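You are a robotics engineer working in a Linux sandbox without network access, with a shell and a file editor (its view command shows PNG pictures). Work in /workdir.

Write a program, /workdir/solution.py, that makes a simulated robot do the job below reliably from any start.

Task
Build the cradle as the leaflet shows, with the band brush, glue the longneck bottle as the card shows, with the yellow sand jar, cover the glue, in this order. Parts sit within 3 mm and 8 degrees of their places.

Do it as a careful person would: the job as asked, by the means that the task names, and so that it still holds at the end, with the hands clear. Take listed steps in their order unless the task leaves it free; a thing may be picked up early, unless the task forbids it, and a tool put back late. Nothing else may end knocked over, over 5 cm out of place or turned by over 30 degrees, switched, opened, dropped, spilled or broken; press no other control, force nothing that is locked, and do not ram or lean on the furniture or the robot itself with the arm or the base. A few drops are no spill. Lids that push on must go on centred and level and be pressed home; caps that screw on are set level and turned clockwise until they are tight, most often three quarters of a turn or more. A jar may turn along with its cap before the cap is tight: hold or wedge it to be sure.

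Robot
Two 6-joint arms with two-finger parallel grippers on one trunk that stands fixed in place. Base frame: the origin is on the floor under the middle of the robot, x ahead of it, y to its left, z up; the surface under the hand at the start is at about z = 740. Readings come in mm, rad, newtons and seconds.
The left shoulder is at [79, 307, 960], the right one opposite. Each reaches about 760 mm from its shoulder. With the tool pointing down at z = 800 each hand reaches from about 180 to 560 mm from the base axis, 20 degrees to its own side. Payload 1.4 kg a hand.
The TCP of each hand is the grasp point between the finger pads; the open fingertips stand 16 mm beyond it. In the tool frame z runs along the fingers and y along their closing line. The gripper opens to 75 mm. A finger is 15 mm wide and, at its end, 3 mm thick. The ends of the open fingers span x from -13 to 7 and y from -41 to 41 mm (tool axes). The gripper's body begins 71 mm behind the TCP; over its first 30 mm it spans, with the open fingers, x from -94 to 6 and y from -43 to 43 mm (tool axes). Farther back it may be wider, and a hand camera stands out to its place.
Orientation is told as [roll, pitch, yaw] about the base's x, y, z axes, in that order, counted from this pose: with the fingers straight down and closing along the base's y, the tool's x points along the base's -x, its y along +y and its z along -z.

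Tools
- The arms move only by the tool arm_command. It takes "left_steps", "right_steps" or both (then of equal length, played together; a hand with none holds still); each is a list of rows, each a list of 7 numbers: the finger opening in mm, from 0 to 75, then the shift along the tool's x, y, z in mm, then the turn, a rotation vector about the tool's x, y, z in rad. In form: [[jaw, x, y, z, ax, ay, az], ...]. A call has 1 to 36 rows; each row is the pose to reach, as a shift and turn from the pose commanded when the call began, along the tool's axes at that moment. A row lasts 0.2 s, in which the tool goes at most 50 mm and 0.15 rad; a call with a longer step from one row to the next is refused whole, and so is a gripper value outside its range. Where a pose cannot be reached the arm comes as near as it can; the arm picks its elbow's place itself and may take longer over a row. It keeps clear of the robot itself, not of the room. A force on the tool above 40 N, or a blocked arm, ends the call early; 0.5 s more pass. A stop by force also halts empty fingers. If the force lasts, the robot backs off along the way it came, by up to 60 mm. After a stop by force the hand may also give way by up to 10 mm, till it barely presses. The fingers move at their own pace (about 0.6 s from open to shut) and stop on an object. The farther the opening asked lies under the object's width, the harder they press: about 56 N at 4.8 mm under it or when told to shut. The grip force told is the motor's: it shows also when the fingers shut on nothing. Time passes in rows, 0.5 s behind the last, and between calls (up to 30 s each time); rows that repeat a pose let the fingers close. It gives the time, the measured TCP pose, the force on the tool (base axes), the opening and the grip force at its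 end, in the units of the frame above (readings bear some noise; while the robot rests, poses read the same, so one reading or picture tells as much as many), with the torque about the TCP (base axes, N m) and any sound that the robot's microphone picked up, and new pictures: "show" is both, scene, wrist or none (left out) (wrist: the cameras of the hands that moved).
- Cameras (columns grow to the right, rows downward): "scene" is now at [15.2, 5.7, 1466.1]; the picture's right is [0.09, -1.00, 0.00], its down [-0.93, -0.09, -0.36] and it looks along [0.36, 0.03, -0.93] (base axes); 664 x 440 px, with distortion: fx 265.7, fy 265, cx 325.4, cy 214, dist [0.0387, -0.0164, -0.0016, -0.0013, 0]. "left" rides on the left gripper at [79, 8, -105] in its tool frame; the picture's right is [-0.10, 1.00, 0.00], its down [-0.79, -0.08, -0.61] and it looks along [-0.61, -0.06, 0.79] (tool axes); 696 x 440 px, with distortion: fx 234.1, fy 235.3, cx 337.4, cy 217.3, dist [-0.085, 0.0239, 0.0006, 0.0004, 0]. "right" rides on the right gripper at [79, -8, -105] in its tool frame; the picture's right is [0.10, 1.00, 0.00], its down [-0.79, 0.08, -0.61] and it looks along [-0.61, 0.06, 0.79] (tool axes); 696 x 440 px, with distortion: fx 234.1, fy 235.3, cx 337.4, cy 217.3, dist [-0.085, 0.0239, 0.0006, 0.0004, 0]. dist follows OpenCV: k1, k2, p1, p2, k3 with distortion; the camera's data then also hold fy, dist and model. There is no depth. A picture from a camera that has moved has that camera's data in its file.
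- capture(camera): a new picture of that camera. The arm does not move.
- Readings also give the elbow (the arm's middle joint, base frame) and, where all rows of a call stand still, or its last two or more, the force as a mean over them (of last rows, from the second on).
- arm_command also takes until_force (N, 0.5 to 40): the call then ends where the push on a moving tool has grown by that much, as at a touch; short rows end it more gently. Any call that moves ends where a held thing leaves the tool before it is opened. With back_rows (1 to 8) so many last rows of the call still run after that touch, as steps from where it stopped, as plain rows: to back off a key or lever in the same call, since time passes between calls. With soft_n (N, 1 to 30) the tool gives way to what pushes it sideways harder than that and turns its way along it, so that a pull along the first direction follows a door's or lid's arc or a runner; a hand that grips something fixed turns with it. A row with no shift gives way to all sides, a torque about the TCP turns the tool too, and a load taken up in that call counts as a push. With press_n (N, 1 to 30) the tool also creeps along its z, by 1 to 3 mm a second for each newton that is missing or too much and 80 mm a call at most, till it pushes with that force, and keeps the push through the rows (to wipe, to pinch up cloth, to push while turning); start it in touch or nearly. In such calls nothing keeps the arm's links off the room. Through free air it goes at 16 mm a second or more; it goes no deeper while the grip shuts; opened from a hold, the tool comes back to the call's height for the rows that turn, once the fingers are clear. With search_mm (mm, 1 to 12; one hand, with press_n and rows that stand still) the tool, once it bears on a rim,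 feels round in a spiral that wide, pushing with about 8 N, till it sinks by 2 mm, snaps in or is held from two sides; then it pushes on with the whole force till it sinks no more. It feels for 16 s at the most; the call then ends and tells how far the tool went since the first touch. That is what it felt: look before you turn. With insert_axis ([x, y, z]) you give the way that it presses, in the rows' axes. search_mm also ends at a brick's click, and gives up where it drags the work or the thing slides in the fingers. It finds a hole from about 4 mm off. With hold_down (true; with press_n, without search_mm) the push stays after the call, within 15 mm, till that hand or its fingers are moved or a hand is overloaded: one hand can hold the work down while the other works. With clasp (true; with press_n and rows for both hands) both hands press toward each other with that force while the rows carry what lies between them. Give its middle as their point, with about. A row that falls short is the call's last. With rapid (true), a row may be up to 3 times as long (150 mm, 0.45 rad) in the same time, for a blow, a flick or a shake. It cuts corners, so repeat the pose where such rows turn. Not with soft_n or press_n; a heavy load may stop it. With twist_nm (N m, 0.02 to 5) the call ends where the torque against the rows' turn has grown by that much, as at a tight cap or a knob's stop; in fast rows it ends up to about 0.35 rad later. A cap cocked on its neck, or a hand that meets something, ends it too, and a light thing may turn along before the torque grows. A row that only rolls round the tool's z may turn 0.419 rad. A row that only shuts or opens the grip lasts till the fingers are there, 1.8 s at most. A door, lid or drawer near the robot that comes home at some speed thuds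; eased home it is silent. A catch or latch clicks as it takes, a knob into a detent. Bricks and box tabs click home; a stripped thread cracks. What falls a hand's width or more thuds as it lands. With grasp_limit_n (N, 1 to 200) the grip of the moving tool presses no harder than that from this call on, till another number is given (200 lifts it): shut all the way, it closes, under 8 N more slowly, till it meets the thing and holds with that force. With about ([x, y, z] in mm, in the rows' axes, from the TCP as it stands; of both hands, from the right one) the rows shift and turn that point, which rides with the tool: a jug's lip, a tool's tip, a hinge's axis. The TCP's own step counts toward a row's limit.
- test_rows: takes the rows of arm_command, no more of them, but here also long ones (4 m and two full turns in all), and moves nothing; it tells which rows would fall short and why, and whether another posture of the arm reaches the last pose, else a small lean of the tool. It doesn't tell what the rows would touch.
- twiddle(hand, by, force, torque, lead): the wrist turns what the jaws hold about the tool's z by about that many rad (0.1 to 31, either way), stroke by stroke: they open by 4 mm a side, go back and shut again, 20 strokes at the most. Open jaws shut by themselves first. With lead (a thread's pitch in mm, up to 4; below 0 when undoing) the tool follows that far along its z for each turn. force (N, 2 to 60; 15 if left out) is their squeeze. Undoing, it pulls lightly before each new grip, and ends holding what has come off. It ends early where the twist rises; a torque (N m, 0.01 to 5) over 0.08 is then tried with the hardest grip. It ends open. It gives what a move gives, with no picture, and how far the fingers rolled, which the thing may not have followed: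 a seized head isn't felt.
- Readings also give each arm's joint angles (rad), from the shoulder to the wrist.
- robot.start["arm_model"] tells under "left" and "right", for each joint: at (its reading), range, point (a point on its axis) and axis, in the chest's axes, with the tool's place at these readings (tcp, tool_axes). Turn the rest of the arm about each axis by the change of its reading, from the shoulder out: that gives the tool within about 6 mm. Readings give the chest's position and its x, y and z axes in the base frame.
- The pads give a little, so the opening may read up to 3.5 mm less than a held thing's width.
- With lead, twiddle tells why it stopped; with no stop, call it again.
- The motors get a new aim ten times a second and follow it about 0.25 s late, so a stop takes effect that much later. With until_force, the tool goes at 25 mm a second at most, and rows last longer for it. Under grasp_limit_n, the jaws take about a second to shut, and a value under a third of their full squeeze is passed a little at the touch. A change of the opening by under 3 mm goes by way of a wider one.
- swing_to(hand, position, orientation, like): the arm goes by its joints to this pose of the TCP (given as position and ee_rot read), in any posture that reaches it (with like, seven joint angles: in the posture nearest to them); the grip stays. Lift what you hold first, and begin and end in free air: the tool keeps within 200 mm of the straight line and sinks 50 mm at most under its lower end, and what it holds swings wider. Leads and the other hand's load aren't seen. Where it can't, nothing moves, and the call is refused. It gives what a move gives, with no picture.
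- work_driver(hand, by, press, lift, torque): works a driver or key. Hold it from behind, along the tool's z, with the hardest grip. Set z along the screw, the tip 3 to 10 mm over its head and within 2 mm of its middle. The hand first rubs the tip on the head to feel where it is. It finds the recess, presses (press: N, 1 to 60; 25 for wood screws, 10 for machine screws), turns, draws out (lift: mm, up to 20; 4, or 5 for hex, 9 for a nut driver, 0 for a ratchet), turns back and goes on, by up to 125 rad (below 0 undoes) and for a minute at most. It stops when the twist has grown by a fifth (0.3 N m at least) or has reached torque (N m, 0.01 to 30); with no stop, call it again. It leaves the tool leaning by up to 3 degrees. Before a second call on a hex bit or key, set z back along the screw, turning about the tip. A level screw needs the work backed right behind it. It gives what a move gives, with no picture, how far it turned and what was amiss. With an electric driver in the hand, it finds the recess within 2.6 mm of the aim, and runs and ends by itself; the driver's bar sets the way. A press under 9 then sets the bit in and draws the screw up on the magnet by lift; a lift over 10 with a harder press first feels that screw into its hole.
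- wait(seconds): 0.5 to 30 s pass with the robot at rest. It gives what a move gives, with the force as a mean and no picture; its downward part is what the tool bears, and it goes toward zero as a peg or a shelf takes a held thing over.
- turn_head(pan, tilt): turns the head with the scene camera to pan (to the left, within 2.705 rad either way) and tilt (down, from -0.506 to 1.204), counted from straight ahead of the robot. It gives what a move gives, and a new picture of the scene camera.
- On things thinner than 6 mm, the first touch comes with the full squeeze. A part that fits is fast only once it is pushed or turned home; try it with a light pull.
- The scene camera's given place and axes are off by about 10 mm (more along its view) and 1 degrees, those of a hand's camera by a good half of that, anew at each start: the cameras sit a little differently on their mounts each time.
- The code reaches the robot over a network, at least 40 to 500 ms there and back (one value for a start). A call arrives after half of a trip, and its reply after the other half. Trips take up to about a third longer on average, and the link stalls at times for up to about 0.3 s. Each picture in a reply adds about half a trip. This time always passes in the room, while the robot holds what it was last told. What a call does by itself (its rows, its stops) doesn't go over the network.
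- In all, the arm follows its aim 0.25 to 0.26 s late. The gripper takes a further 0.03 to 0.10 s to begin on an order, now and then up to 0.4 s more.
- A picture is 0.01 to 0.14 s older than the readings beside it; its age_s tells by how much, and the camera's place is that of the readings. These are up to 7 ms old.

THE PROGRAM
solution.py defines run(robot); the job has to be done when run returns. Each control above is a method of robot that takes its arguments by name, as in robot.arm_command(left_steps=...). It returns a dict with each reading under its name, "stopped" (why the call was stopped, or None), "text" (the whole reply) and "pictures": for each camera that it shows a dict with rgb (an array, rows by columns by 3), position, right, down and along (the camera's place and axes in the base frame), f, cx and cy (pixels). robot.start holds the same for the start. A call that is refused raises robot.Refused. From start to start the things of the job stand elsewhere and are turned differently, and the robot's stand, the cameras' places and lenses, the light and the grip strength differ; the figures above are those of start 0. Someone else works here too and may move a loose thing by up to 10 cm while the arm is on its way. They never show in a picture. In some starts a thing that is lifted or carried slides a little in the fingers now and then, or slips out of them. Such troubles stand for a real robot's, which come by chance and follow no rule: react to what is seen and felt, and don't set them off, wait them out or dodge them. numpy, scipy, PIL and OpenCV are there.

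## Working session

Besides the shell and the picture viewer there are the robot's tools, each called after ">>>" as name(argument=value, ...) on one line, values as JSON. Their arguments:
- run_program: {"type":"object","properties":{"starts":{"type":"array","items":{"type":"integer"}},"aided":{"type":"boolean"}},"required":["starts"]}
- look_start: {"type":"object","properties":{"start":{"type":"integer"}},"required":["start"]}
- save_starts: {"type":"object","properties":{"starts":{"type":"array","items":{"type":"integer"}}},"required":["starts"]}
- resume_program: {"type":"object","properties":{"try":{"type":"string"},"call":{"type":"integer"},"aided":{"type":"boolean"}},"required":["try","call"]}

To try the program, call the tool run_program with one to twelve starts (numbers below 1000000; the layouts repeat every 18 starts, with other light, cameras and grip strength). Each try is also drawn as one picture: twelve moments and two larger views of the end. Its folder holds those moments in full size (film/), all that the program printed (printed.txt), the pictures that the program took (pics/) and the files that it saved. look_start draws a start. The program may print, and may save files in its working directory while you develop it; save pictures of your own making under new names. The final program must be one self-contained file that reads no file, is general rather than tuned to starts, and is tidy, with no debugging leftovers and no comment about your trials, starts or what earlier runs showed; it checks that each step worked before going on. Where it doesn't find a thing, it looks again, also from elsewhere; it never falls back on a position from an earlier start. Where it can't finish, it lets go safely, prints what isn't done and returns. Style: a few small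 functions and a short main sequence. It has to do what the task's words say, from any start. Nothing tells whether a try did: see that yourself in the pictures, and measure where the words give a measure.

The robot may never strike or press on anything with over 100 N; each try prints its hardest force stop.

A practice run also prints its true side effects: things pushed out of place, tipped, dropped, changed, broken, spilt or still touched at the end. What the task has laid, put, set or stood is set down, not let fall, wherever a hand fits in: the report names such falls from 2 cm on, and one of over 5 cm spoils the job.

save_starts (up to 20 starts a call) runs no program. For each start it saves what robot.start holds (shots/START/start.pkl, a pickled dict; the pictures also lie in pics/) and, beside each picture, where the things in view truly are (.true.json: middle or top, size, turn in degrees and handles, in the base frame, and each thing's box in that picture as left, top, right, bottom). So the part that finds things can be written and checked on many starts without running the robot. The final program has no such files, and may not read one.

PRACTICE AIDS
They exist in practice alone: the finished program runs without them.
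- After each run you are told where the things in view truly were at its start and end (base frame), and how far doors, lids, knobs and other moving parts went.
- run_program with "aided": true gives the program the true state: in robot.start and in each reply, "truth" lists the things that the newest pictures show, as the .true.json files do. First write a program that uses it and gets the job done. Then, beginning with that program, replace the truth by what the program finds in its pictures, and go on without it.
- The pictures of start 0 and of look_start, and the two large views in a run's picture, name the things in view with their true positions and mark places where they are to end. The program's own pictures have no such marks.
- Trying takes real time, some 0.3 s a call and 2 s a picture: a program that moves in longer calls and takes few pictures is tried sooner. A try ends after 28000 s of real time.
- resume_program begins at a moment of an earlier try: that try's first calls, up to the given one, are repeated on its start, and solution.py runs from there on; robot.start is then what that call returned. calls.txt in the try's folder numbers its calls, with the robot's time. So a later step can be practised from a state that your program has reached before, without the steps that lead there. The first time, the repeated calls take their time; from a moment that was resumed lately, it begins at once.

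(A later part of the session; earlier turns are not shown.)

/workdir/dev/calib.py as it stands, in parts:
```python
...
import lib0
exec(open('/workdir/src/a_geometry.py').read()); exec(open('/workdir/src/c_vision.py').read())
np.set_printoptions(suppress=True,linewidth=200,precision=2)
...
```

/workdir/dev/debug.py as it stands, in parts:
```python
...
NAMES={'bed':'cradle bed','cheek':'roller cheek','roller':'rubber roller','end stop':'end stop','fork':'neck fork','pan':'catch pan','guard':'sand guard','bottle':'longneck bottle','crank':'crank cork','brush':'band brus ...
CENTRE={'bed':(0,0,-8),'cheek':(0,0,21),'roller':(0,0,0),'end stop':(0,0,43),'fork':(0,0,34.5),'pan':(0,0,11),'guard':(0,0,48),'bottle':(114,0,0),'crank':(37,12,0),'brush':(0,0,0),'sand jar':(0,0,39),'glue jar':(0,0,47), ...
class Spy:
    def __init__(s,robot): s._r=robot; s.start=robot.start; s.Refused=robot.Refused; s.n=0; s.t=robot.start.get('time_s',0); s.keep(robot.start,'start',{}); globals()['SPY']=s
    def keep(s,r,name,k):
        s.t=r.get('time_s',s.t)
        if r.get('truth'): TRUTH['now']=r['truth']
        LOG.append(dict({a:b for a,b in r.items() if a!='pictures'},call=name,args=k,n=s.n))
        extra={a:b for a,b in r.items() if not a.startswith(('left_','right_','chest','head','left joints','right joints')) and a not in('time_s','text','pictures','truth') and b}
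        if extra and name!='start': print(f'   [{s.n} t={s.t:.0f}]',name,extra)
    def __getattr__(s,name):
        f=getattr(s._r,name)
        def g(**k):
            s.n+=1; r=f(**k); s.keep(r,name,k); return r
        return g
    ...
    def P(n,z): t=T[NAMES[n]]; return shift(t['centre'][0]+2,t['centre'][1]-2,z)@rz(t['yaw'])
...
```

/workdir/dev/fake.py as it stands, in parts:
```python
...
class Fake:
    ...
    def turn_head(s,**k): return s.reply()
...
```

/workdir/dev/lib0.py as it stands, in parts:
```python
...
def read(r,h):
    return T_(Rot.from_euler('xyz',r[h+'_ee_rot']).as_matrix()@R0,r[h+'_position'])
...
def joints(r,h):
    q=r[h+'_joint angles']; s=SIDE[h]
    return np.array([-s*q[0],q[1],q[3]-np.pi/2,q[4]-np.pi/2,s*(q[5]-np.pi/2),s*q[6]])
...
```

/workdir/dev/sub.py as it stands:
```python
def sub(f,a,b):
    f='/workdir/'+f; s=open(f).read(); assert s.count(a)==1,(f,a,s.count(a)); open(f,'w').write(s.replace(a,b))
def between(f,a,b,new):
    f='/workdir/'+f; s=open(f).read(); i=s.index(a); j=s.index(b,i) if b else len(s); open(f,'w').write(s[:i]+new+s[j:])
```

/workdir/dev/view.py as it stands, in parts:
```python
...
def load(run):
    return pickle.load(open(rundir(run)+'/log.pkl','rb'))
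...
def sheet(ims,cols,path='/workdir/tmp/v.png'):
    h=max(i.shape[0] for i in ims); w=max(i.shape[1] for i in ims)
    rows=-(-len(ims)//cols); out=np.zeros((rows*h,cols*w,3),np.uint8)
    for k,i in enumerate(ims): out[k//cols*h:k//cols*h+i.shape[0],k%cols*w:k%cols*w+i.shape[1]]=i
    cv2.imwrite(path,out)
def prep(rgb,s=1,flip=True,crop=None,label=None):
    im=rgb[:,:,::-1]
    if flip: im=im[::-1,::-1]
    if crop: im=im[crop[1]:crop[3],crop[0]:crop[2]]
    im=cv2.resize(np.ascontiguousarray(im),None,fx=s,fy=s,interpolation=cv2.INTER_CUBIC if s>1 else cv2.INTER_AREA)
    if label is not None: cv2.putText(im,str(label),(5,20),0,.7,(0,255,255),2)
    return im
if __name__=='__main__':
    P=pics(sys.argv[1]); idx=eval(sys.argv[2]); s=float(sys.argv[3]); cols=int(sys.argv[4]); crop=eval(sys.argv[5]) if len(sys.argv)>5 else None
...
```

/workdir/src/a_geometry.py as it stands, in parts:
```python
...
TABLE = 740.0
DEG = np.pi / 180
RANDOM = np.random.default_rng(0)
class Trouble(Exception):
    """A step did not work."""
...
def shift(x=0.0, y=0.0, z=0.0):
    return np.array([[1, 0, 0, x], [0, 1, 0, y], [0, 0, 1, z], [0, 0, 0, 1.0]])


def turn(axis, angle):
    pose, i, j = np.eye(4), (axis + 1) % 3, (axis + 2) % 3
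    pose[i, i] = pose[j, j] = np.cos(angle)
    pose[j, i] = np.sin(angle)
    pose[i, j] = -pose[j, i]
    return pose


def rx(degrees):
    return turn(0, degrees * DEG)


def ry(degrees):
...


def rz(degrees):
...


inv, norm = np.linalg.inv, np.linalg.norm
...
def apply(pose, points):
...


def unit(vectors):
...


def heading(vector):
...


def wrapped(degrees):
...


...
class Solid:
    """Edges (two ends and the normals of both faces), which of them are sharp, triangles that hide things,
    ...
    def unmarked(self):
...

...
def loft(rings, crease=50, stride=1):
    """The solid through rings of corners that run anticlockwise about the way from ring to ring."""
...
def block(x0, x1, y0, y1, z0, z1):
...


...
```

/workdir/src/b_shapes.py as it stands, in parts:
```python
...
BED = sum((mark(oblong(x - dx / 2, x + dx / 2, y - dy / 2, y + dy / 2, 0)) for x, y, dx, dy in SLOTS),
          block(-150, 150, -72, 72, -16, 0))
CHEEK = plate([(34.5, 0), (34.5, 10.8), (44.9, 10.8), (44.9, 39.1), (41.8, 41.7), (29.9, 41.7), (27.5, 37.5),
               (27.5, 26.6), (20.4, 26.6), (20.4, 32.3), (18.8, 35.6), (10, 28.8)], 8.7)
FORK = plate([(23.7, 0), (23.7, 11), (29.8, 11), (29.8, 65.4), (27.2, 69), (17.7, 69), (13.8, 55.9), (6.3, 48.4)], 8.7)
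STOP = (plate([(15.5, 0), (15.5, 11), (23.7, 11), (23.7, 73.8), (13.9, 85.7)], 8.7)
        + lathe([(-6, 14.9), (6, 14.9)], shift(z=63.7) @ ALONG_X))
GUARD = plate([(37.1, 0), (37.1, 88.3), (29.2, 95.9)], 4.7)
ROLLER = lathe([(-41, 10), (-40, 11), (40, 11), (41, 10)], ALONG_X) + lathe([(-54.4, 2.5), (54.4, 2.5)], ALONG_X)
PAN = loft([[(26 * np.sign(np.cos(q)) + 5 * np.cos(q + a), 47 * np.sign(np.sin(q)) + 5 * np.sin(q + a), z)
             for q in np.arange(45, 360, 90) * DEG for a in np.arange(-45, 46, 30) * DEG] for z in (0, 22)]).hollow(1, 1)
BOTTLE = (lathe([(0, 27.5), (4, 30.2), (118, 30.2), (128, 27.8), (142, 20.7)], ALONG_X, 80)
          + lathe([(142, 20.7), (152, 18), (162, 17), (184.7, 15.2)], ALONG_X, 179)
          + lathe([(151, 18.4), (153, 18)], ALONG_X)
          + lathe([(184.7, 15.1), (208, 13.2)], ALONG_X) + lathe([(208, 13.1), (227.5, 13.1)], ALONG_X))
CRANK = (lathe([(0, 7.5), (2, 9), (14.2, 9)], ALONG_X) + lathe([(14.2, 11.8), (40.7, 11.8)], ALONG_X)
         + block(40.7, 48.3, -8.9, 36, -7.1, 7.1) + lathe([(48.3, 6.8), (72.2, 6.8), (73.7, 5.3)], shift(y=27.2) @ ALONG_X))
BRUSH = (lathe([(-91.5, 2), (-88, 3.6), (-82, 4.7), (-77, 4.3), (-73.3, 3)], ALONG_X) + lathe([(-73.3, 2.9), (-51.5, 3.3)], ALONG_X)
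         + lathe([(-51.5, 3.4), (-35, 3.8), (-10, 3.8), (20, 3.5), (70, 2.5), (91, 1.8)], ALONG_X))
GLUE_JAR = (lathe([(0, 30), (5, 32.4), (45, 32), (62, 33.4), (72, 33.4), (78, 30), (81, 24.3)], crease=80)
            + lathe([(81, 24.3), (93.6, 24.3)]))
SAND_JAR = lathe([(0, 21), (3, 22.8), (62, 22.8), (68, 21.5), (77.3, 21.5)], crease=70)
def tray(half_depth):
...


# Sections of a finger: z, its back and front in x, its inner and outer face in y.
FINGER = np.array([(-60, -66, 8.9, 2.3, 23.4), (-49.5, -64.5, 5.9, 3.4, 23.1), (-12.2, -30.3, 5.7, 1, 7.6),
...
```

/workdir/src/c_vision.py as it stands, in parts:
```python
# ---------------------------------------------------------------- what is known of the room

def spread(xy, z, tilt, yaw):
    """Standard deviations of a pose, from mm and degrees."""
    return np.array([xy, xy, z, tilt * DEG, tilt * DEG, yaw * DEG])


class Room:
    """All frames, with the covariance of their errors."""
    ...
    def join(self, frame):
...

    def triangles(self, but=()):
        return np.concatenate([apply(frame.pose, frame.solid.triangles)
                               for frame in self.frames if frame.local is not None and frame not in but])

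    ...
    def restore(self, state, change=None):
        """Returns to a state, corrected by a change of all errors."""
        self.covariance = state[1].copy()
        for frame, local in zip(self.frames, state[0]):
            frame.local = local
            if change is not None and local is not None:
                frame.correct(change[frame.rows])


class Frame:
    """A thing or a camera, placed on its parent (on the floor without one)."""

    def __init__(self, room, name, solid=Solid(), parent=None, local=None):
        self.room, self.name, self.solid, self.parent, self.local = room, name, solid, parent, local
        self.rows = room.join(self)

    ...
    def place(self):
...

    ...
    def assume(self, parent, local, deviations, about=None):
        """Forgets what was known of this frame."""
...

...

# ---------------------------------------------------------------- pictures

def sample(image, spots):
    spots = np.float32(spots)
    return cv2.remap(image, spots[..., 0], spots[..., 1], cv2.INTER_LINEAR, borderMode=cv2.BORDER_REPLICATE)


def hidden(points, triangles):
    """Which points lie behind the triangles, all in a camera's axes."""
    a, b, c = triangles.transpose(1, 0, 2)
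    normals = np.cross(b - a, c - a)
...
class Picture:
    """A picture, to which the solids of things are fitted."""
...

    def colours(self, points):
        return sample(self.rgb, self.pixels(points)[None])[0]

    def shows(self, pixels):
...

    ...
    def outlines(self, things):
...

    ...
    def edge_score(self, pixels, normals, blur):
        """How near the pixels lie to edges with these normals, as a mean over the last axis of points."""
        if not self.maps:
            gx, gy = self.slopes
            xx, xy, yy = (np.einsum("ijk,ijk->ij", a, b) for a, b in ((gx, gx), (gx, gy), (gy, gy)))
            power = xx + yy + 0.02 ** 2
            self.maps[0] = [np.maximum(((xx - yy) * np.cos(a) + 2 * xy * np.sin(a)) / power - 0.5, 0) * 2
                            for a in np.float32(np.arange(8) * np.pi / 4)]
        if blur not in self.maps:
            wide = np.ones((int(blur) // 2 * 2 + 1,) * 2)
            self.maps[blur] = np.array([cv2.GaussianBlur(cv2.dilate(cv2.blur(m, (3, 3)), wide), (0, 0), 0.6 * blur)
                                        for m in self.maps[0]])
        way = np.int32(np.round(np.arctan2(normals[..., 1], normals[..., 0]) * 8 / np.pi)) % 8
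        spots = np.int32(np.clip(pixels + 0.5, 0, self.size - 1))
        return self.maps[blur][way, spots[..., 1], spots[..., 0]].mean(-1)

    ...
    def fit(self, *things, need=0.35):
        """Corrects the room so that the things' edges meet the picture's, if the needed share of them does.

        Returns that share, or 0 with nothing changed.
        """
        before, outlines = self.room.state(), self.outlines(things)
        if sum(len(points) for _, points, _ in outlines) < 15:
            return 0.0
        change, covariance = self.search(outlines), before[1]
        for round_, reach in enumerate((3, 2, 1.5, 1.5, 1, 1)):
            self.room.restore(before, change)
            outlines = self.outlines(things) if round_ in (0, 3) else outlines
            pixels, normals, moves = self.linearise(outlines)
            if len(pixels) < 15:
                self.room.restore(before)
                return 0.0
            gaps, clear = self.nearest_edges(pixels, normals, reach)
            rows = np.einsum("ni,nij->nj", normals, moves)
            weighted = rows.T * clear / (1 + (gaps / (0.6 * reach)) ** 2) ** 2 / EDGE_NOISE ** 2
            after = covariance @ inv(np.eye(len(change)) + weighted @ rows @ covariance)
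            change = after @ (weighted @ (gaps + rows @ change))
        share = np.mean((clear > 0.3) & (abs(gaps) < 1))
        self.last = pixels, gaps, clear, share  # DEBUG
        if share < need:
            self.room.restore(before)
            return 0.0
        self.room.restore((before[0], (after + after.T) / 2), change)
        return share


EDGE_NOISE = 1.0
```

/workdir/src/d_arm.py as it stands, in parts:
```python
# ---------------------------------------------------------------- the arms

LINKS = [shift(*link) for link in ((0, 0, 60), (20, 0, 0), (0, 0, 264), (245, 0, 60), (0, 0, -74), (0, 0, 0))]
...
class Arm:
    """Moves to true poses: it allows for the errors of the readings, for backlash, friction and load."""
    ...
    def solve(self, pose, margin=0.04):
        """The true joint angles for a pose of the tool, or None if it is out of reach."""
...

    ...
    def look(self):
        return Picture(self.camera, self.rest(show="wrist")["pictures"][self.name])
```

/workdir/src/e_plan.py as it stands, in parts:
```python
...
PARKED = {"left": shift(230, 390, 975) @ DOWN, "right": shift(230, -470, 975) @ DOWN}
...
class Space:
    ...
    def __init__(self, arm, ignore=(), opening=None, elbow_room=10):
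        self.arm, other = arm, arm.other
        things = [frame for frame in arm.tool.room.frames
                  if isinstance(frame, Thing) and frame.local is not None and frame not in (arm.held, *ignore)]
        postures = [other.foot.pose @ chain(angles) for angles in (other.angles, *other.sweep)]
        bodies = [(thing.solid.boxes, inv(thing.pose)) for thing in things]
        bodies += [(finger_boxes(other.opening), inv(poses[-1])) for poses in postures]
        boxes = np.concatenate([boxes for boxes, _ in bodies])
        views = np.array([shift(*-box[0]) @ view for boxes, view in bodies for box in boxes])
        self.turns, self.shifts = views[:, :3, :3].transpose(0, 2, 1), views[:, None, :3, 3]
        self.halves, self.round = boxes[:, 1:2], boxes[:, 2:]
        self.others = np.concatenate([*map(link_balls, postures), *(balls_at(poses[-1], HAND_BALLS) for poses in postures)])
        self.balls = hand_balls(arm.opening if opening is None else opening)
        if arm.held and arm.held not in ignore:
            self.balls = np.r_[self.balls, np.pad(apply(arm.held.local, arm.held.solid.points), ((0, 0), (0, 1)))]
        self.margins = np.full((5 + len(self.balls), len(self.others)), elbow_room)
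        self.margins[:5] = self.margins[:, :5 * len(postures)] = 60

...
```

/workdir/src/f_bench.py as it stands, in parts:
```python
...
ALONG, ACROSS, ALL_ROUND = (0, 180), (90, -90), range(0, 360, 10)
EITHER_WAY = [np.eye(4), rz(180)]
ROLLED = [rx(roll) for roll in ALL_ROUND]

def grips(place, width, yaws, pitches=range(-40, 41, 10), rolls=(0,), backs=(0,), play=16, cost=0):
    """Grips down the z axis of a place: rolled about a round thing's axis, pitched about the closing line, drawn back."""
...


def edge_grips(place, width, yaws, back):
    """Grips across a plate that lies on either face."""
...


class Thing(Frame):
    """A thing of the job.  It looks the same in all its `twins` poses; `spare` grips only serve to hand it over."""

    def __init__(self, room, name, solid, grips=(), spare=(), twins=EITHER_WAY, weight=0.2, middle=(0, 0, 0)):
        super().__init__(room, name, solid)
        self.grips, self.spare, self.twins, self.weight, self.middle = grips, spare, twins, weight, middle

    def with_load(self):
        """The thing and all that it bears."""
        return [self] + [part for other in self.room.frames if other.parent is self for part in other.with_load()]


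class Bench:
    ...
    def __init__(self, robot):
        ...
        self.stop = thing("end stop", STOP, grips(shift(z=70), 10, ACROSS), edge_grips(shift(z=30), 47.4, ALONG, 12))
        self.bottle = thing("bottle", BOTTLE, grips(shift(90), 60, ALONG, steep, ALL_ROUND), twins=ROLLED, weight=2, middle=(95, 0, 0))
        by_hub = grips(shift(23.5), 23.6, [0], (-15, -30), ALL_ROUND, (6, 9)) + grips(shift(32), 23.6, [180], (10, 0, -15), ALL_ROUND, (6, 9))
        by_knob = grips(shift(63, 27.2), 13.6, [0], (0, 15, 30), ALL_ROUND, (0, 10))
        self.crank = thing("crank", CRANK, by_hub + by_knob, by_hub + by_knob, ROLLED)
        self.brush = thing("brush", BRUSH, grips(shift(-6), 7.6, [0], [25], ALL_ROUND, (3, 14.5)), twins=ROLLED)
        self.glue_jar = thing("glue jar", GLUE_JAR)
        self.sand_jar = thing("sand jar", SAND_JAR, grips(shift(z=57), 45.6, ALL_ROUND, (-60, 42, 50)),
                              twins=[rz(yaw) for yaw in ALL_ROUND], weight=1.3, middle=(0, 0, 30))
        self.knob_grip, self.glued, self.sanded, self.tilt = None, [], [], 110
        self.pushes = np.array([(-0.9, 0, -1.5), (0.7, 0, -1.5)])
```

View /workdir/tmp/v.png

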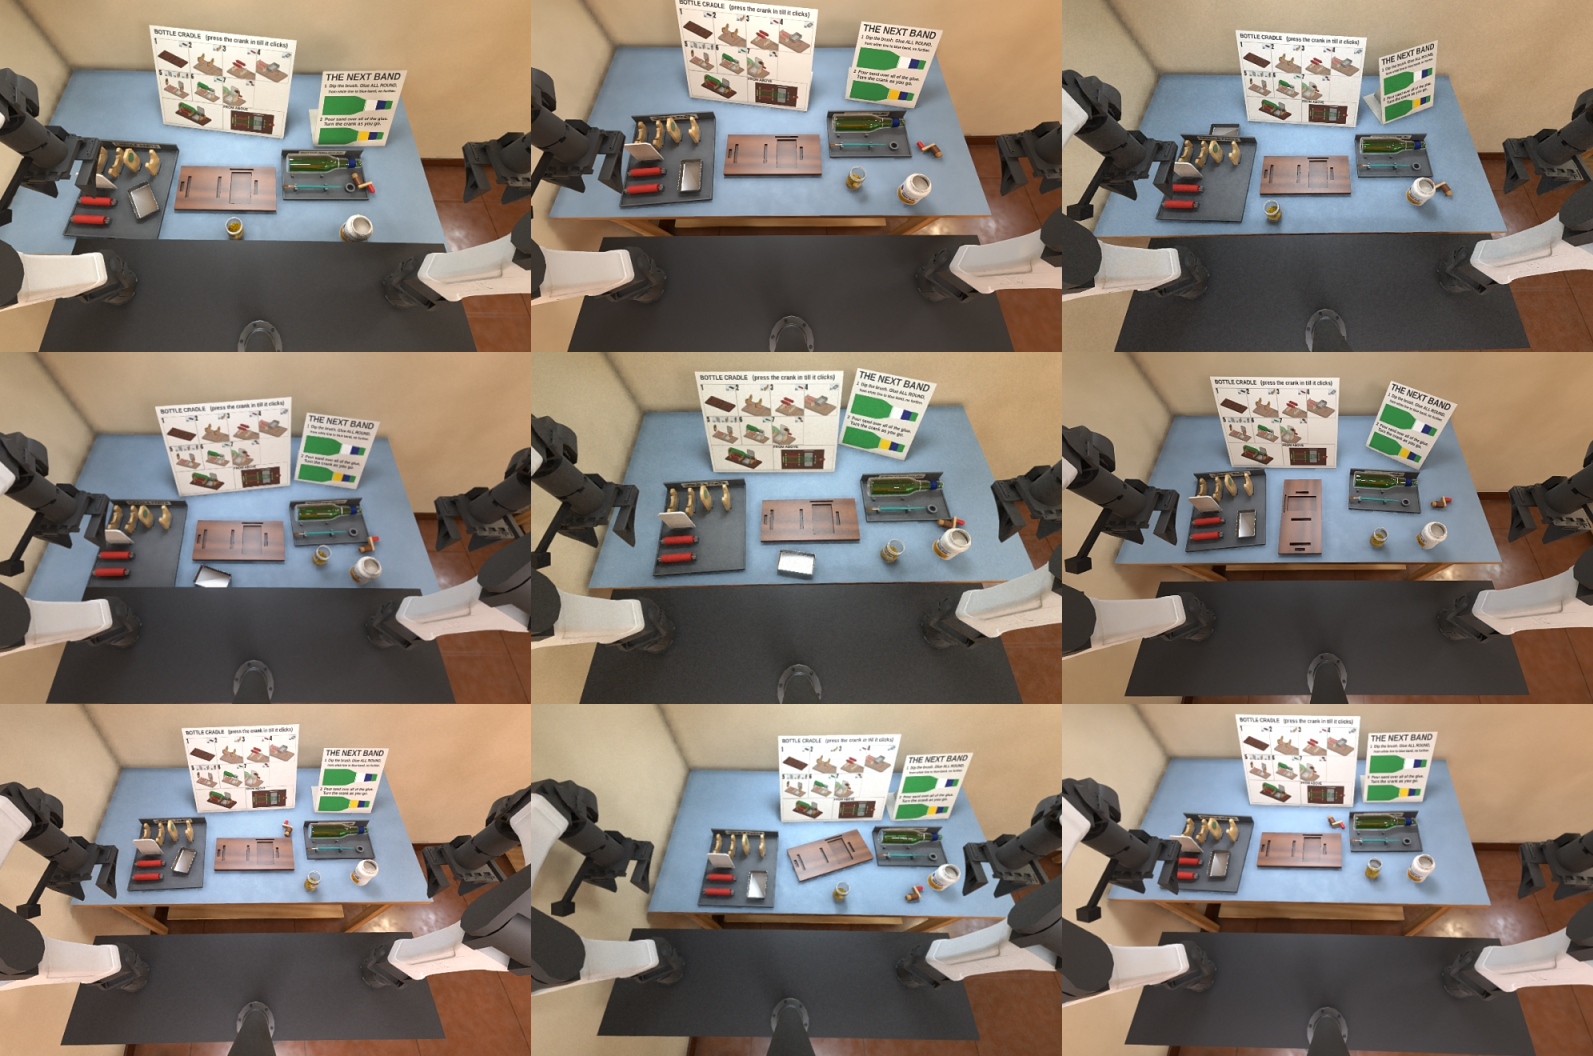

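View /workdir/tmp/w.png

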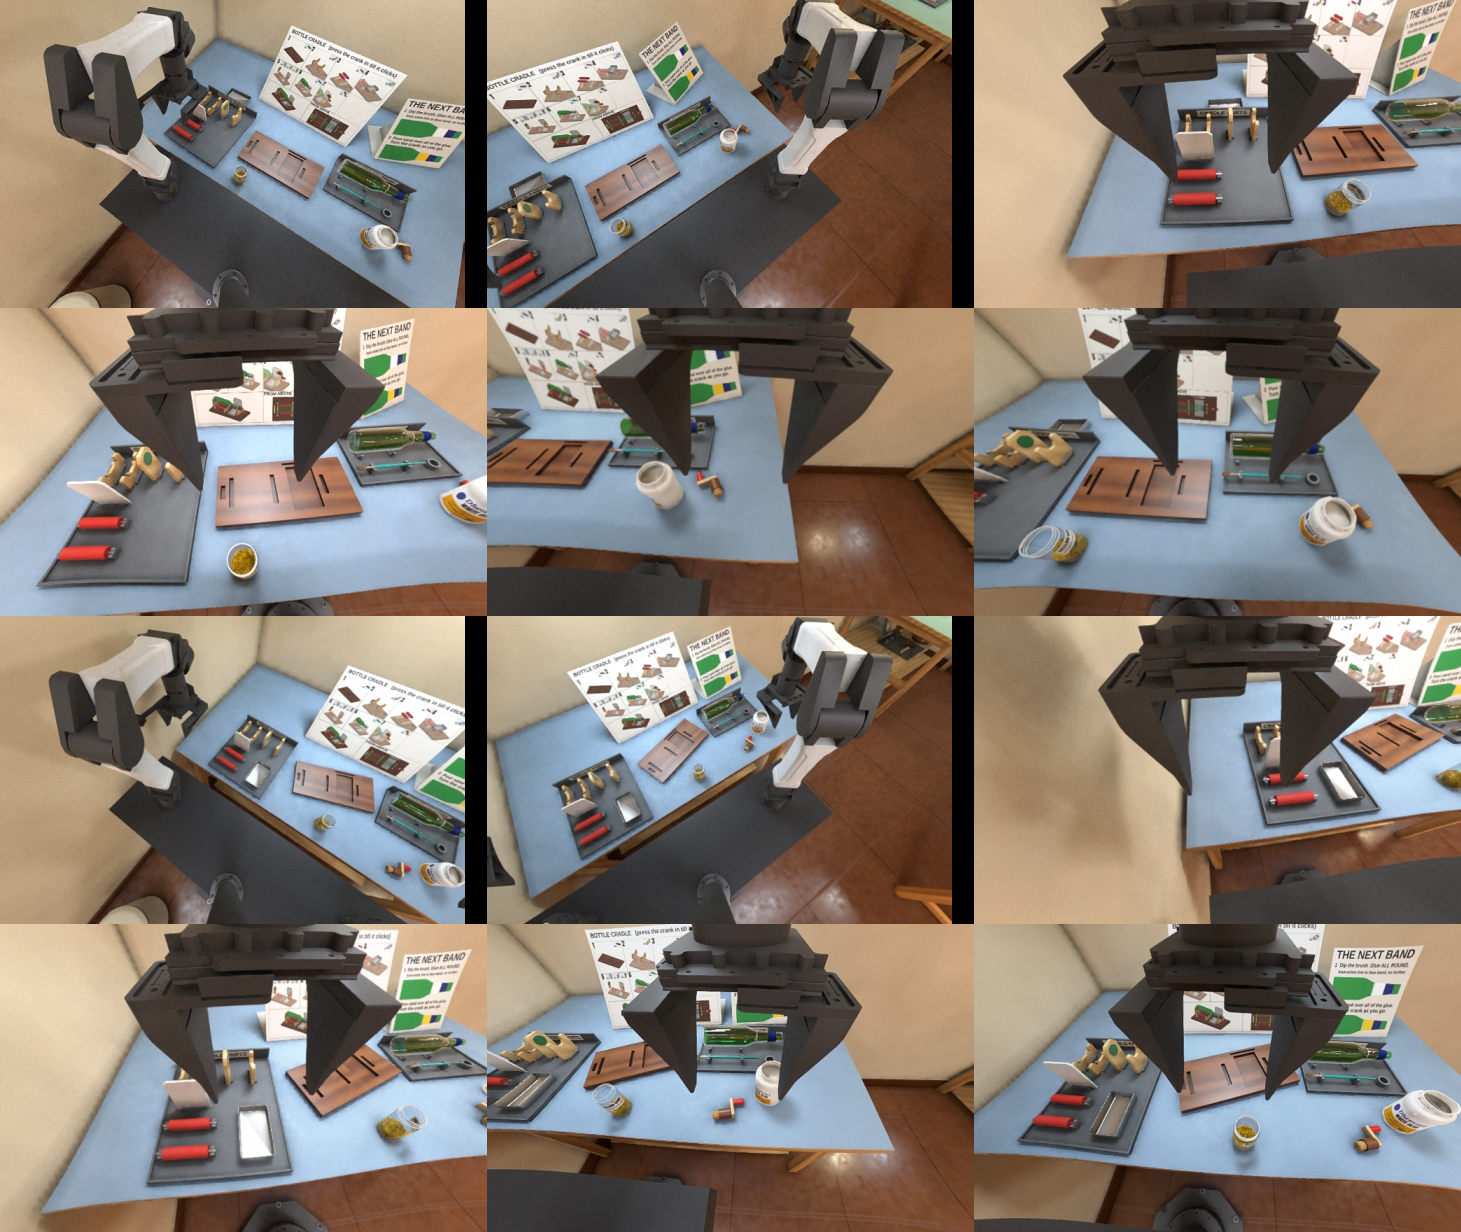

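```bash
cd /workdir && python3 - <<'E'
exec(open('dev/sub.py').read())
f='src/c_vision.py'
sub(f,'''apply(frame.pose, frame.solid.triangles)
                               for frame in self.frames if frame.local is not None and frame not in but])''','''apply(frame.pose, frame.solid.triangles) for frame in self.frames if frame not in but])''')
sub(f,'if change is not None and local is not None:','if change is not None:')
sub(f,'''    def __init__(self, room, name, solid=Solid(), parent=None, local=None):
        self.room, self.name, self.solid, self.parent, self.local = room, name, solid, parent, local''','''    def __init__(self, room, name, solid=Solid()):
        self.room, self.name, self.solid, self.parent, self.local = room, name, solid, None, NOWHERE''')
sub(f,'''# ---------------------------------------------------------------- what is known of the room
''','''
# ---------------------------------------------------------------- what is known of the room

NOWHERE = shift(z=-5000)

''')
sub(f,' / EDGE_NOISE ** 2','')
sub(f,'''

EDGE_NOISE = 1.0
''','')
sub(f,'''# ---------------------------------------------------------------- pictures
''','''# ---------------------------------------------------------------- pictures

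# Ranges of hue (degrees), saturation and value.
COLOURS = {"red": ((-20, 12), (130, 255), (50, 255)), "brown": ((0, 34), (55, 200), (50, 255)),
           "wood": ((22, 50), (60, 200), (70, 255)), "yellow": ((32, 66), (120, 255), (30, 255)),
           "green": ((60, 165), (80, 255), (20, 255)), "teal": ((165, 198), (80, 255), (60, 255)),
           "blue": ((196, 232), (45, 160), (100, 255)), "white": ((-60, 300), (0, 55), (130, 255)),
           "dark": ((-60, 300), (0, 70), (0, 150)), "grey": ((-60, 300), (0, 75), (40, 255))}

''')
sub(f,'''    def colours(self, points):
        return sample(self.rgb, self.pixels(points)[None])[0]
''','''    def rays(self, pixels):
        """The lines of sight of these pixels, scaled to rise by one."""
        flat = cv2.undistortPoints(((pixels - self.centre) / self.focus)[:, None], np.eye(3), self.lens)[:, 0]
        rays = np.c_[flat, np.ones(len(flat))] @ self.camera.pose[:3, :3].T
        return rays / np.minimum(rays[:, 2:], -0.01)

    def mask(self, colour):
        if colour not in self.maps:
            hue, saturation, value = cv2.split(np.float32(cv2.cvtColor(cv2.blur(self.rgb, (3, 3)), cv2.COLOR_RGB2HSV)))
            tones = (2 * hue + 60) % 360 - 60, saturation, value
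            self.maps[colour] = np.all([(low <= tone) & (tone <= high) for tone, (low, high) in zip(tones, COLOURS[colour])], 0)
        return self.maps[colour]

    def colour_share(self, colour, points):
        """The share of the points, over their last axis, that show this colour."""
        pixels = self.pixels(points)
        spots = np.int32(np.clip(pixels + 0.5, 0, self.size - 1))
        return (self.mask(colour)[spots[..., 1], spots[..., 0]] & self.shows(pixels)).mean(-1)
''')
sub(f,"return self.maps[blur][way, spots[..., 1], spots[..., 0]].mean(-1)","return (self.maps[blur][way, spots[..., 1], spots[..., 0]] * self.shows(pixels)).mean(-1)")
sub('src/d_arm.py','# ---------------------------------------------------------------- the arms','\n# ---------------------------------------------------------------- the arms')
sub('src/e_plan.py','''        things = [frame for frame in arm.tool.room.frames
                  if isinstance(frame, Thing) and frame.local is not None and frame not in (arm.held, *ignore)]''','''        things = [frame for frame in arm.tool.room.frames if isinstance(frame, Thing) and frame not in (arm.held, *ignore)]''')
sub('src/b_shapes.py','''# Sections of a finger''','''def sign(half_width, height, lean):
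    """A sheet that leans back from its foot on the y axis, with the room behind it."""
    depth = height * np.tan(lean * DEG)
    wedge = loft([[(0, y, 0), (depth, y, height), (depth + 25, y, 0)] for y in (-half_width, half_width)])
    steps = [block(share * depth, depth + 25, -half_width, half_width, 0, (share + 0.1) * height).boxes for share in np.arange(10) / 10]
    face = wedge.edges[:, :2, 0].max(1) < depth + 1
    return Solid(wedge.edges[face], wedge.sharp[face], wedge.triangles, steps)


# Sections of a finger''')
f='src/f_bench.py'
between(f,'class Thing',None,'''def patch(colour, corner, opposite):
    """Points in a box of a thing that show this colour."""
    return colour, np.add(corner, RANDOM.random((20, 3)) * np.subtract(opposite, corner))


FLAT, LOOSE = spread(8, 0.05, 0.02, 5), spread(5, 7, 7, 6)
ON_FOOT_OR_FACE = [np.eye(4), shift(z=4) @ ry(90)]


class Thing(Frame):
    """A thing on the table.

    It lies in one of its `rests`, give or take `slack`, and looks the same in all its `twins` poses.
    Its `spare` grips only serve to hand it over.
    """

    def __init__(self, room, name, solid, patches=(), grips=(), spare=(), rests=(np.eye(4),), slack=LOOSE,
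                 twins=EITHER_WAY, weight=0.2, middle=(0, 0, 0)):
        super().__init__(room, name, solid)
        self.patches, self.grips, self.spare, self.rests, self.slack = patches, grips, spare, rests, slack
        self.twins, self.weight, self.middle = twins, weight, middle

    def with_load(self):
        """The thing and all that it bears."""
        return [self] + [part for other in self.room.frames if other.parent is self for part in other.with_load()]


class Bench:
    """The robot, all things of the job, and how far the job has got."""

    def __init__(self, robot):
        self.robot, self.room = robot, Room()
        self.arms = self.left, self.right = Arm(robot, self.room, "left", 1), Arm(robot, self.room, "right", -1)
        self.left.other, self.right.other = self.right, self.left
        self.head, self.table_corners = Frame(self.room, "head"), None
        self.add_cradle_parts(functools.partial(Thing, self.room))
        self.add_other_things(functools.partial(Thing, self.room))
        self.knob_grip, self.glued, self.sanded, self.tilt = None, [], [], 110
        self.pushes = np.array([(-0.9, 0, -1.5), (0.7, 0, -1.5)])

    def add_cradle_parts(self, thing):
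        steep = range(-30, 31, 15)
        self.bed = thing("bed", BED, [patch("brown", (-145, -68, 0), (145, 68, 0))],
                         grips(shift(-3.5, 0, 8), 30, ACROSS, range(-20, 21, 10), play=8),
                         rests=[shift(z=16)], slack=FLAT, weight=4, middle=(-4, 0, -8))
        self.cheeks = [thing("cheek", CHEEK, [patch("wood", (0, -38, 10), (0, 38, 27))], grips(shift(z=31), 9, ACROSS),
                             [grip for y in (32, -32) for grip in edge_grips(shift(0, y, 21), 41.7, ACROSS, 12)],
                             ON_FOOT_OR_FACE) for _ in range(2)]
        self.rollers = [thing("roller", ROLLER, [patch("red", (-38, -5, 0), (38, 5, 0))],
                              grips(shift(), 22, ALONG, steep, ALL_ROUND, (3, 7, 10)), rests=[shift(z=11)],
                              twins=[way @ roll for way in EITHER_WAY for roll in ROLLED], weight=0.4) for _ in range(2)]
        self.pan = thing("pan", PAN, [patch("grey", (-25, -45, 15), (25, 45, 15))],
                         [grip for way in EITHER_WAY for grip in grips(way @ shift(30.4, 0, 22), 1.5, ACROSS)
                          + grips(way @ shift(0, 51.4, 22), 1.5, ALONG)], weight=0.4)
        self.guard = thing("guard", GUARD, [patch("white", (0, -33, 20), (0, 33, 88))], grips(shift(z=72), 5, ACROSS),
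                           edge_grips(shift(z=30), 74.2, ALONG, 14), ON_FOOT_OR_FACE)
        self.fork = thing("fork", FORK, [patch("wood", (0, -25, 12), (0, 25, 48))], grips(shift(z=42), 9, ACROSS),
                          edge_grips(shift(z=20), 59.6, ALONG, 12), ON_FOOT_OR_FACE)
        self.stop = thing("end stop", STOP, [patch("wood", (0, -19, 12), (0, 19, 46))], grips(shift(z=70), 10, ACROSS),
                          edge_grips(shift(z=30), 47.4, ALONG, 12), ON_FOOT_OR_FACE)
        self.bottle = thing("bottle", BOTTLE, [patch("green", (10, -12, 0), (150, 12, 0))],
                            grips(shift(90), 60, ALONG, steep, ALL_ROUND), rests=[shift(z=30)],
                            twins=ROLLED, weight=2, middle=(95, 0, 0))
        crank_grips = (grips(shift(23.5), 23.6, [0], (-15, -30), ALL_ROUND, (6, 9))
                       + grips(shift(32), 23.6, [180], (10, 0, -15), ALL_ROUND, (6, 9))
                       + grips(shift(63, 27.2), 13.6, [0], (0, 15, 30), ALL_ROUND, (0, 10)))
        self.crank = thing("crank", CRANK, [patch("red", (53, 25, 0), (70, 29, 0)), patch("brown", (4, -5, 0), (38, 5, 0))],
                           crank_grips, list(crank_grips), [shift(z=14) @ rx(roll) for roll in (-5, 45, 135, 185)],
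                           np.array([5, 5, 6, 0.3, 0.2, 0.1]), ROLLED)

    def add_other_things(self, thing):
        self.brush = thing("brush", BRUSH, [patch("teal", (-48, 0, 0), (70, 0, 0))],
                           grips(shift(-6), 7.6, [0], [25], ALL_ROUND, (3, 14.5)), rests=[shift(z=4)], twins=ROLLED)
        self.glue_jar = thing("glue jar", GLUE_JAR, [patch("white", (-20, -20, 70), (20, 20, 80))], slack=FLAT)
        self.sand_jar = thing("sand jar", SAND_JAR, [patch("yellow", (-11, -11, 8), (11, 11, 18))],
                              grips(shift(z=57), 45.6, ALL_ROUND, (-60, 42, 50)), slack=FLAT,
                              twins=[rz(yaw) for yaw in ALL_ROUND], weight=1.3, middle=(0, 0, 30))
        self.parts_tray = thing("parts tray", tray(149.5), [patch("dark", (-120, -140, 6), (120, 40, 6))], slack=FLAT)
        self.bottle_tray = thing("bottle tray", tray(80), [patch("dark", (-120, -72, 6), (120, -10, 6))], slack=FLAT)
        self.leaflet = thing("leaflet", sign(210, 265, 32), [patch("white", (80, -200, 30), (80, 200, 230))])
        self.card = thing("card", sign(120, 213, 32), [patch("green", (20, 30, 32), (20, 100, 32)), patch("white", (125, -110, 200), (125, 110, 200))])
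        self.fixtures = thing("fixtures", (block(-200, 155, -430, 430, 0, 897) + block(0, 2000, -2000, 2000, 0, TABLE)).unmarked())
        self.fixtures.assume(None, np.eye(4), np.zeros(6))
''')
open('src/h_find.py','w').write('''
# ---------------------------------------------------------------- finding things

def look_round(bench, pan):
    data = bench.robot.turn_head(pan=pan, tilt=1.05)["pictures"]["scene"]
    pose = shift(*data["position"])
    pose[:3, :3] = Rotation.from_matrix(np.c_[data["right"], data["down"], data["along"]]).as_matrix()
    bench.head.assume(None, pose, spread(10, 15, 1, 1))
    return Picture(bench.head, data)


def see_table(bench, picture):
    """Finds the edges of the blue table top, and takes all beyond its left edge for a wall."""
    mask = cv2.morphologyEx(np.uint8(picture.mask("blue")), cv2.MORPH_OPEN, np.ones((5, 5)))
    if mask.sum() < 2000:
        raise Trouble("the table is not seen")
    eye = picture.camera.place
    places = eye + picture.rays(np.argwhere(mask)[:, ::-1]) * (TABLE - eye[2])
    bench.table_corners = np.percentile(places[:, :2], (0.5, 99.5), axis=0)
    bench.fixtures.solid += block(-200, 2000, bench.table_corners[1, 1], 2000, 0, 2000).unmarked()


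def from_above(thing, rest):
    """Short pieces of the edges that a resting thing and its load show from above, and their patches."""
    parts = [(part, rest @ inv(thing.pose) @ part.pose) for part in thing.with_load()]
    edges = []
    for part, pose in parts:
        facing = part.solid.edges[:, 2:] @ pose[2, :3]
        edges += list(apply(pose, part.solid.edges[(facing.max(1) > 0.01) & ((facing.min(1) <= 0.01) | part.solid.sharp), :2]))
    starts, ends = np.array(edges).transpose(1, 0, 2)
    lengths = norm(ends - starts, axis=1)
    marks = np.linspace(0, lengths.sum(), 70, endpoint=False)
    which = np.searchsorted(lengths.cumsum(), marks)
    along = unit(ends - starts)[which]
    points = ends[which] - along * (lengths.cumsum()[which] - marks)[:, None]
    return points, points + along, [(colour, apply(pose, spots)) for part, pose in parts for colour, spots in part.patches]


def placed(places, points):
    """The points for each place on the table, given as x, y and yaw."""
    flat = (points[..., 0] + 1j * points[..., 1]) * np.exp(1j * places[:, 2:]) + places[:, :1] + 1j * places[:, 1:2]
    return np.stack(np.broadcast_arrays(flat.real, flat.imag, TABLE + points[..., 2]), -1)


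def settle(picture, rays, starts, ends, patches):
    """Throws many copies of a shape onto these lines of sight and lets the best of them climb; returns scores and places."""
    def rate(places, blur):
        pixels = picture.pixels(placed(places, starts))
        normals = (picture.pixels(placed(places, ends)) - pixels)[..., ::-1] * (1, -1)
        colours = np.mean([picture.colour_share(colour, placed(places, spots)) for colour, spots in patches], 0)
        return picture.edge_score(pixels, normals, blur) * (0.3 + 0.7 * colours)

    eye, places = picture.camera.place, np.c_[np.zeros((12000, 2)), RANDOM.uniform(0, 2 * np.pi, 12000)]
    spots = placed(places, RANDOM.choice(patches[0][1], (len(places), 1)))[:, 0]
    places[:, :2] = (eye + RANDOM.choice(rays, len(places)) * (spots[:, 2:] - eye[2]) - spots)[:, :2]
    step = (eye[2] - TABLE) / picture.focus[0] / np.array([1, 1, norm(starts[:, :2], axis=1).mean()])
    scores = rate(places, 8) + rate(places, 4)
    for blur, keep in ((8, 900), (4, 600), (4, 400), (4, 300), (2, 200), (2, 150), (2, 100), (2, 100)):
        places = places[np.argsort(-scores)[:keep], None] + RANDOM.normal(size=(keep, 10, 3)) * step * np.linspace(0, blur, 10)[:, None]
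        scores = rate(places.reshape(-1, 3), blur).reshape(keep, -1)
        places, scores = places[range(keep), scores.argmax(1)], scores.max(1)
    return zip(scores, places)


def likely_poses(picture, thing, corners, apart):
    """Where a thing may lie between these corners, best first, and this far apart."""
    eye, pixels = picture.camera.place, np.argwhere(picture.mask(thing.patches[0][0]))[:, ::-1]
    rays = picture.rays(pixels) if len(pixels) else np.zeros((0, 3))
    sights = rays * (TABLE + 18 - eye[2])
    inside = RANDOM.permutation(np.flatnonzero((((eye + sights)[:, :2] > corners[0]) & ((eye + sights)[:, :2] < corners[1])).all(1)))[:4000]
    rays = rays[inside][~hidden(sights[inside], thing.room.triangles(but=thing.with_load()) - eye)]
    if len(rays) < 3:
        return []
    tries = [(score, shift(x, y, TABLE) @ turn(2, yaw) @ rest) for rest in thing.rests
             for score, (x, y, yaw) in settle(picture, rays, *from_above(thing, rest))]
    poses = []
    for score, pose in sorted(tries, key=lambda entry: -entry[0]):
        if score > 0.1 and all(misfit(thing, pose, other) > apart for other in poses):
            poses.append(pose)
            SCORES.append(round(score, 2))  # DEBUG
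    return poses


def misfit(thing, pose, other):
    """How far apart two poses of a thing are, unless it looks the same in them."""
    points = thing.solid.points[::len(thing.solid.points) // 20 + 1]
    return norm((pose @ thing.twins - other) @ np.c_[points, np.ones(len(points))].T, axis=1).mean(1).min()
SCORES = []  # DEBUG
''')
sub(f,'rests=[shift(z=16)], slack=FLAT,','rests=[shift(z=16)], slack=FLAT, twins=ONE_WAY,')
sub(f,'EITHER_WAY = [np.eye(4), rz(180)]\nROLLED = [rx(roll) for roll in ALL_ROUND]','ONE_WAY, EITHER_WAY = [np.eye(4)], [np.eye(4), rz(180)]\nROLLED, SPUN = [rx(roll) for roll in ALL_ROUND], [rz(yaw) for yaw in ALL_ROUND]')
sub(f,'twins=[rz(yaw) for yaw in ALL_ROUND], weight=1.3','twins=SPUN, weight=1.3')
sub(f,'(20, 20, 80))], slack=FLAT)','(20, 20, 80))], slack=FLAT, twins=SPUN)')
sub(f,'(120, 40, 6))], slack=FLAT)','(120, 40, 6))], slack=FLAT, twins=ONE_WAY)')
sub(f,'(120, -10, 6))], slack=FLAT)','(120, -10, 6))], slack=FLAT, twins=ONE_WAY)')
sub(f,'rests=(np.eye(4),)','rests=ONE_WAY')
open('src/h_find.py','a').write('''

def pack_trays(bench):
    """Expects each part in the rests that its tray has for it."""
    for part, rest in zip((*bench.cheeks, bench.stop, bench.fork, bench.guard, *bench.rollers),
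                          (shift(-95, 75, 6), shift(-40, 75, 6), shift(15, 75, 6), shift(75, 75, 6),
                           shift(-62, -2, 6) @ rz(90), shift(-62, -105, 22), shift(-62, -50, 22))):
        part.assume(bench.parts_tray, rest, spread(0.5, 0.2, 0.5, 0.5))
    bench.bottle.assume(bench.bottle_tray, shift(-116, 28, 39), spread(0.7, 0.3, 0.3, 0.3))
    bench.brush.assume(bench.bottle_tray, BRUSH_REST, spread(0.7, 0.3, 0.7, 0.3))
BRUSH_REST = shift(-42.4, -45, 25.3)
''')
E
cat > dev/ft.py <<'E'
exec(open('/workdir/dev/lib.py').read())
exec(open('/workdir/dev/debug.py').read().split('class Spy')[0])
import time,types
def bench_for(d,cam=None):
    b=Bench(types.SimpleNamespace(start=pickle.load(open('/workdir/shots/0/start.pkl','rb')),turn_head=lambda **k:{'pictures':{'scene':d}}))
    for a in b.arms: a.joints.readings=a.solve(PARKED[a.name])-a.joints.local
    pack_trays(b); return b
def err(th,T):
    t=[t for t in T if t['name']==NAMES.get(th.name)]
    if not t: return np.r_[th.place[:2],heading(th.pose[:,0])].round().astype(int).tolist()
    e=int(norm((np.array(t[0]['centre'])-apply(th.pose,CENTRE[th.name]))[:2]))
    return (e,int(wrapped(heading(th.pose[:,0])-t[0]['yaw']))) if len(th.twins)==1 else e
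def overlay(pic,things,s=1):
    im=prep(pic.rgb,s,False)
    for th in things:
        if th.place[2]>0:
            for p in pic.pixels(apply(th.pose,pic.outlines([th])[0][1])): cv2.circle(im,tuple(np.int32((p+.5)*s)),0,(255,0,255),-1)
    return im
def head_pass(d,T):
    b=bench_for(d); p=look_round(b,0); see_table(b,p); o=[b.table_corners.astype(int).ravel().tolist()]
    things=(b.leaflet,b.card,b.bed,b.parts_tray,b.bottle_tray,b.glue_jar,b.sand_jar,b.crank,b.pan)
    for th in things:
        SCORES.clear(); P=likely_poses(p,th,b.table_corners,30)
        if P: th.assume(None,P[0],th.slack)
        o.append(f'{th.name[:2]} {err(th,T)} {"/".join(str(int(100*s)) for s in SCORES[:2])}'.replace(', ',','))
    print(*o,sep=' | '); return b,p,things
if __name__=='__main__' and len(sys.argv)>1:
    ims=[]
    for f in sorted(glob.glob('/workdir/runs/029_*/views.pkl')):
        v=pickle.load(open(f,'rb'))[1]; b,p,things=head_pass(v[1],v[3]); ims.append(overlay(p,things)[:310,60:600])
    sheet(ims,3); print(time.process_time())
E
python3 dev/ft.py 1
```

```text
Traceback (most recent call last):
  File "/workdir/dev/ft.py", line 30, in <module>
    v=pickle.load(open(f,'rb'))[1]; b,p,things=head_pass(v[1],v[3]); ims.append(overlay(p,things)[:310,60:600])
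                                               ~~~~~~~~~^^^^^^^^^^^
  File "/workdir/dev/ft.py", line 23, in head_pass
    SCORES.clear(); P=likely_poses(p,th,b.table_corners,30)
                      ~~~~~~~~~~~~^^^^^^^^^^^^^^^^^^^^^^^^^
  File "<string>", line 1223, in likely_poses
  File "<string>", line 1205, in settle
  File "<string>", line 1199, in rate
  File "<string>", line 435, in edge_score
KeyError: 0
```

View /workdir/tmp/v.png

```text
The path /workdir/tmp/v.png does not exist. Please provide a valid path.
```

```bash
cd /workdir && sed -i 's/        if not self.maps:/        if 0 not in self.maps:/' src/c_vision.py && python3 dev/ft.py 1
```

```text
[185, -284, 816, 634] | le [534,136,-10] 60/44 | ca [495,-191,-171] 66/57 | be (12,-1) 52/37 | pa (9,-1) 57/32 | bo (13,0) 62/43 | gl 11 62 | sa 4 69 | cr 797 49/46 | pa 16 69/62
[261, -323, 942, 587] | le [652,151,-7] 53/46 | ca [647,-307,-10] 71 | be (8,1) 64/44 | pa (5,0) 57/34 | bo (11,-1) 63/47 | gl 7 60/38 | sa 9 56 | cr 901 54/53 | pa 9 79/64
[187, -545, 853, 681] | le [592,84,-5] 60/48 | ca [634,-342,29] 65 | be (12,1) 45/35 | pa (17,1) 54/30 | bo (12,0) 63/46 | gl 7 69 | sa 11 49 | cr 851 51/45 | pa 16 75/61
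[149, -506, 803, 684] | le [512,89,7] 56/45 | ca [545,-235,-12] 66 | be (26,-2) 40/36 | pa (16,-1) 61/32 | bo (28,-2) 63/41 | gl 24 66 | sa 25 46 | cr 853 48/48 | pa 11 68/60
[208, -597, 878, 551] | le [575,63,0] 57/43 | ca [674,-279,-19] 75 | be (14,0) 47/31 | pa (18,0) 61/33 | bo (17,1) 64/54 | gl 22 68 | sa 152 27 | cr 21 51/49 | pa 11 75/64
[253, -454, 969, 680] | le [646,145,8] 60/57 | ca [725,-307,-35] 77 | be (13,1) 46/41 | pa (2,0) 49/41 | bo (27,0) 57/47 | gl 26 71 | sa 15 56 | cr 862 54/53 | pa 5 77/67
[295, -499, 951, 629] | le [714,67,1] 52/47 | ca [662,-337,1] 68 | be (24,-1) 57/42 | pa (21,0) 60/37 | bo (34,-1) 59/46 | gl 29 69 | sa 26 43 | cr 597 54/52 | pa 24 71/65
[250, -750, 943, 474] | le [630,-161,0] 72/53 | ca [633,-528,5] 75 | be (1,0) 52/33 | pa (2,-1) 63/34 | bo (6,0) 65/49 | gl 7 66 | sa 5 41 | cr 8 45/44 | pa 7 68/64
[302, -543, 982, 683] | le [702,87,-1] 68/48 | ca [729,-284,0] 81 | be (23,1) 54/37 | pa (32,-1) 54/36 | bo [574,-236,-93] 60/48 | gl 22 70 | sa 20 61 | cr 531 51/49 | pa 32 74/65
130.75463472
```

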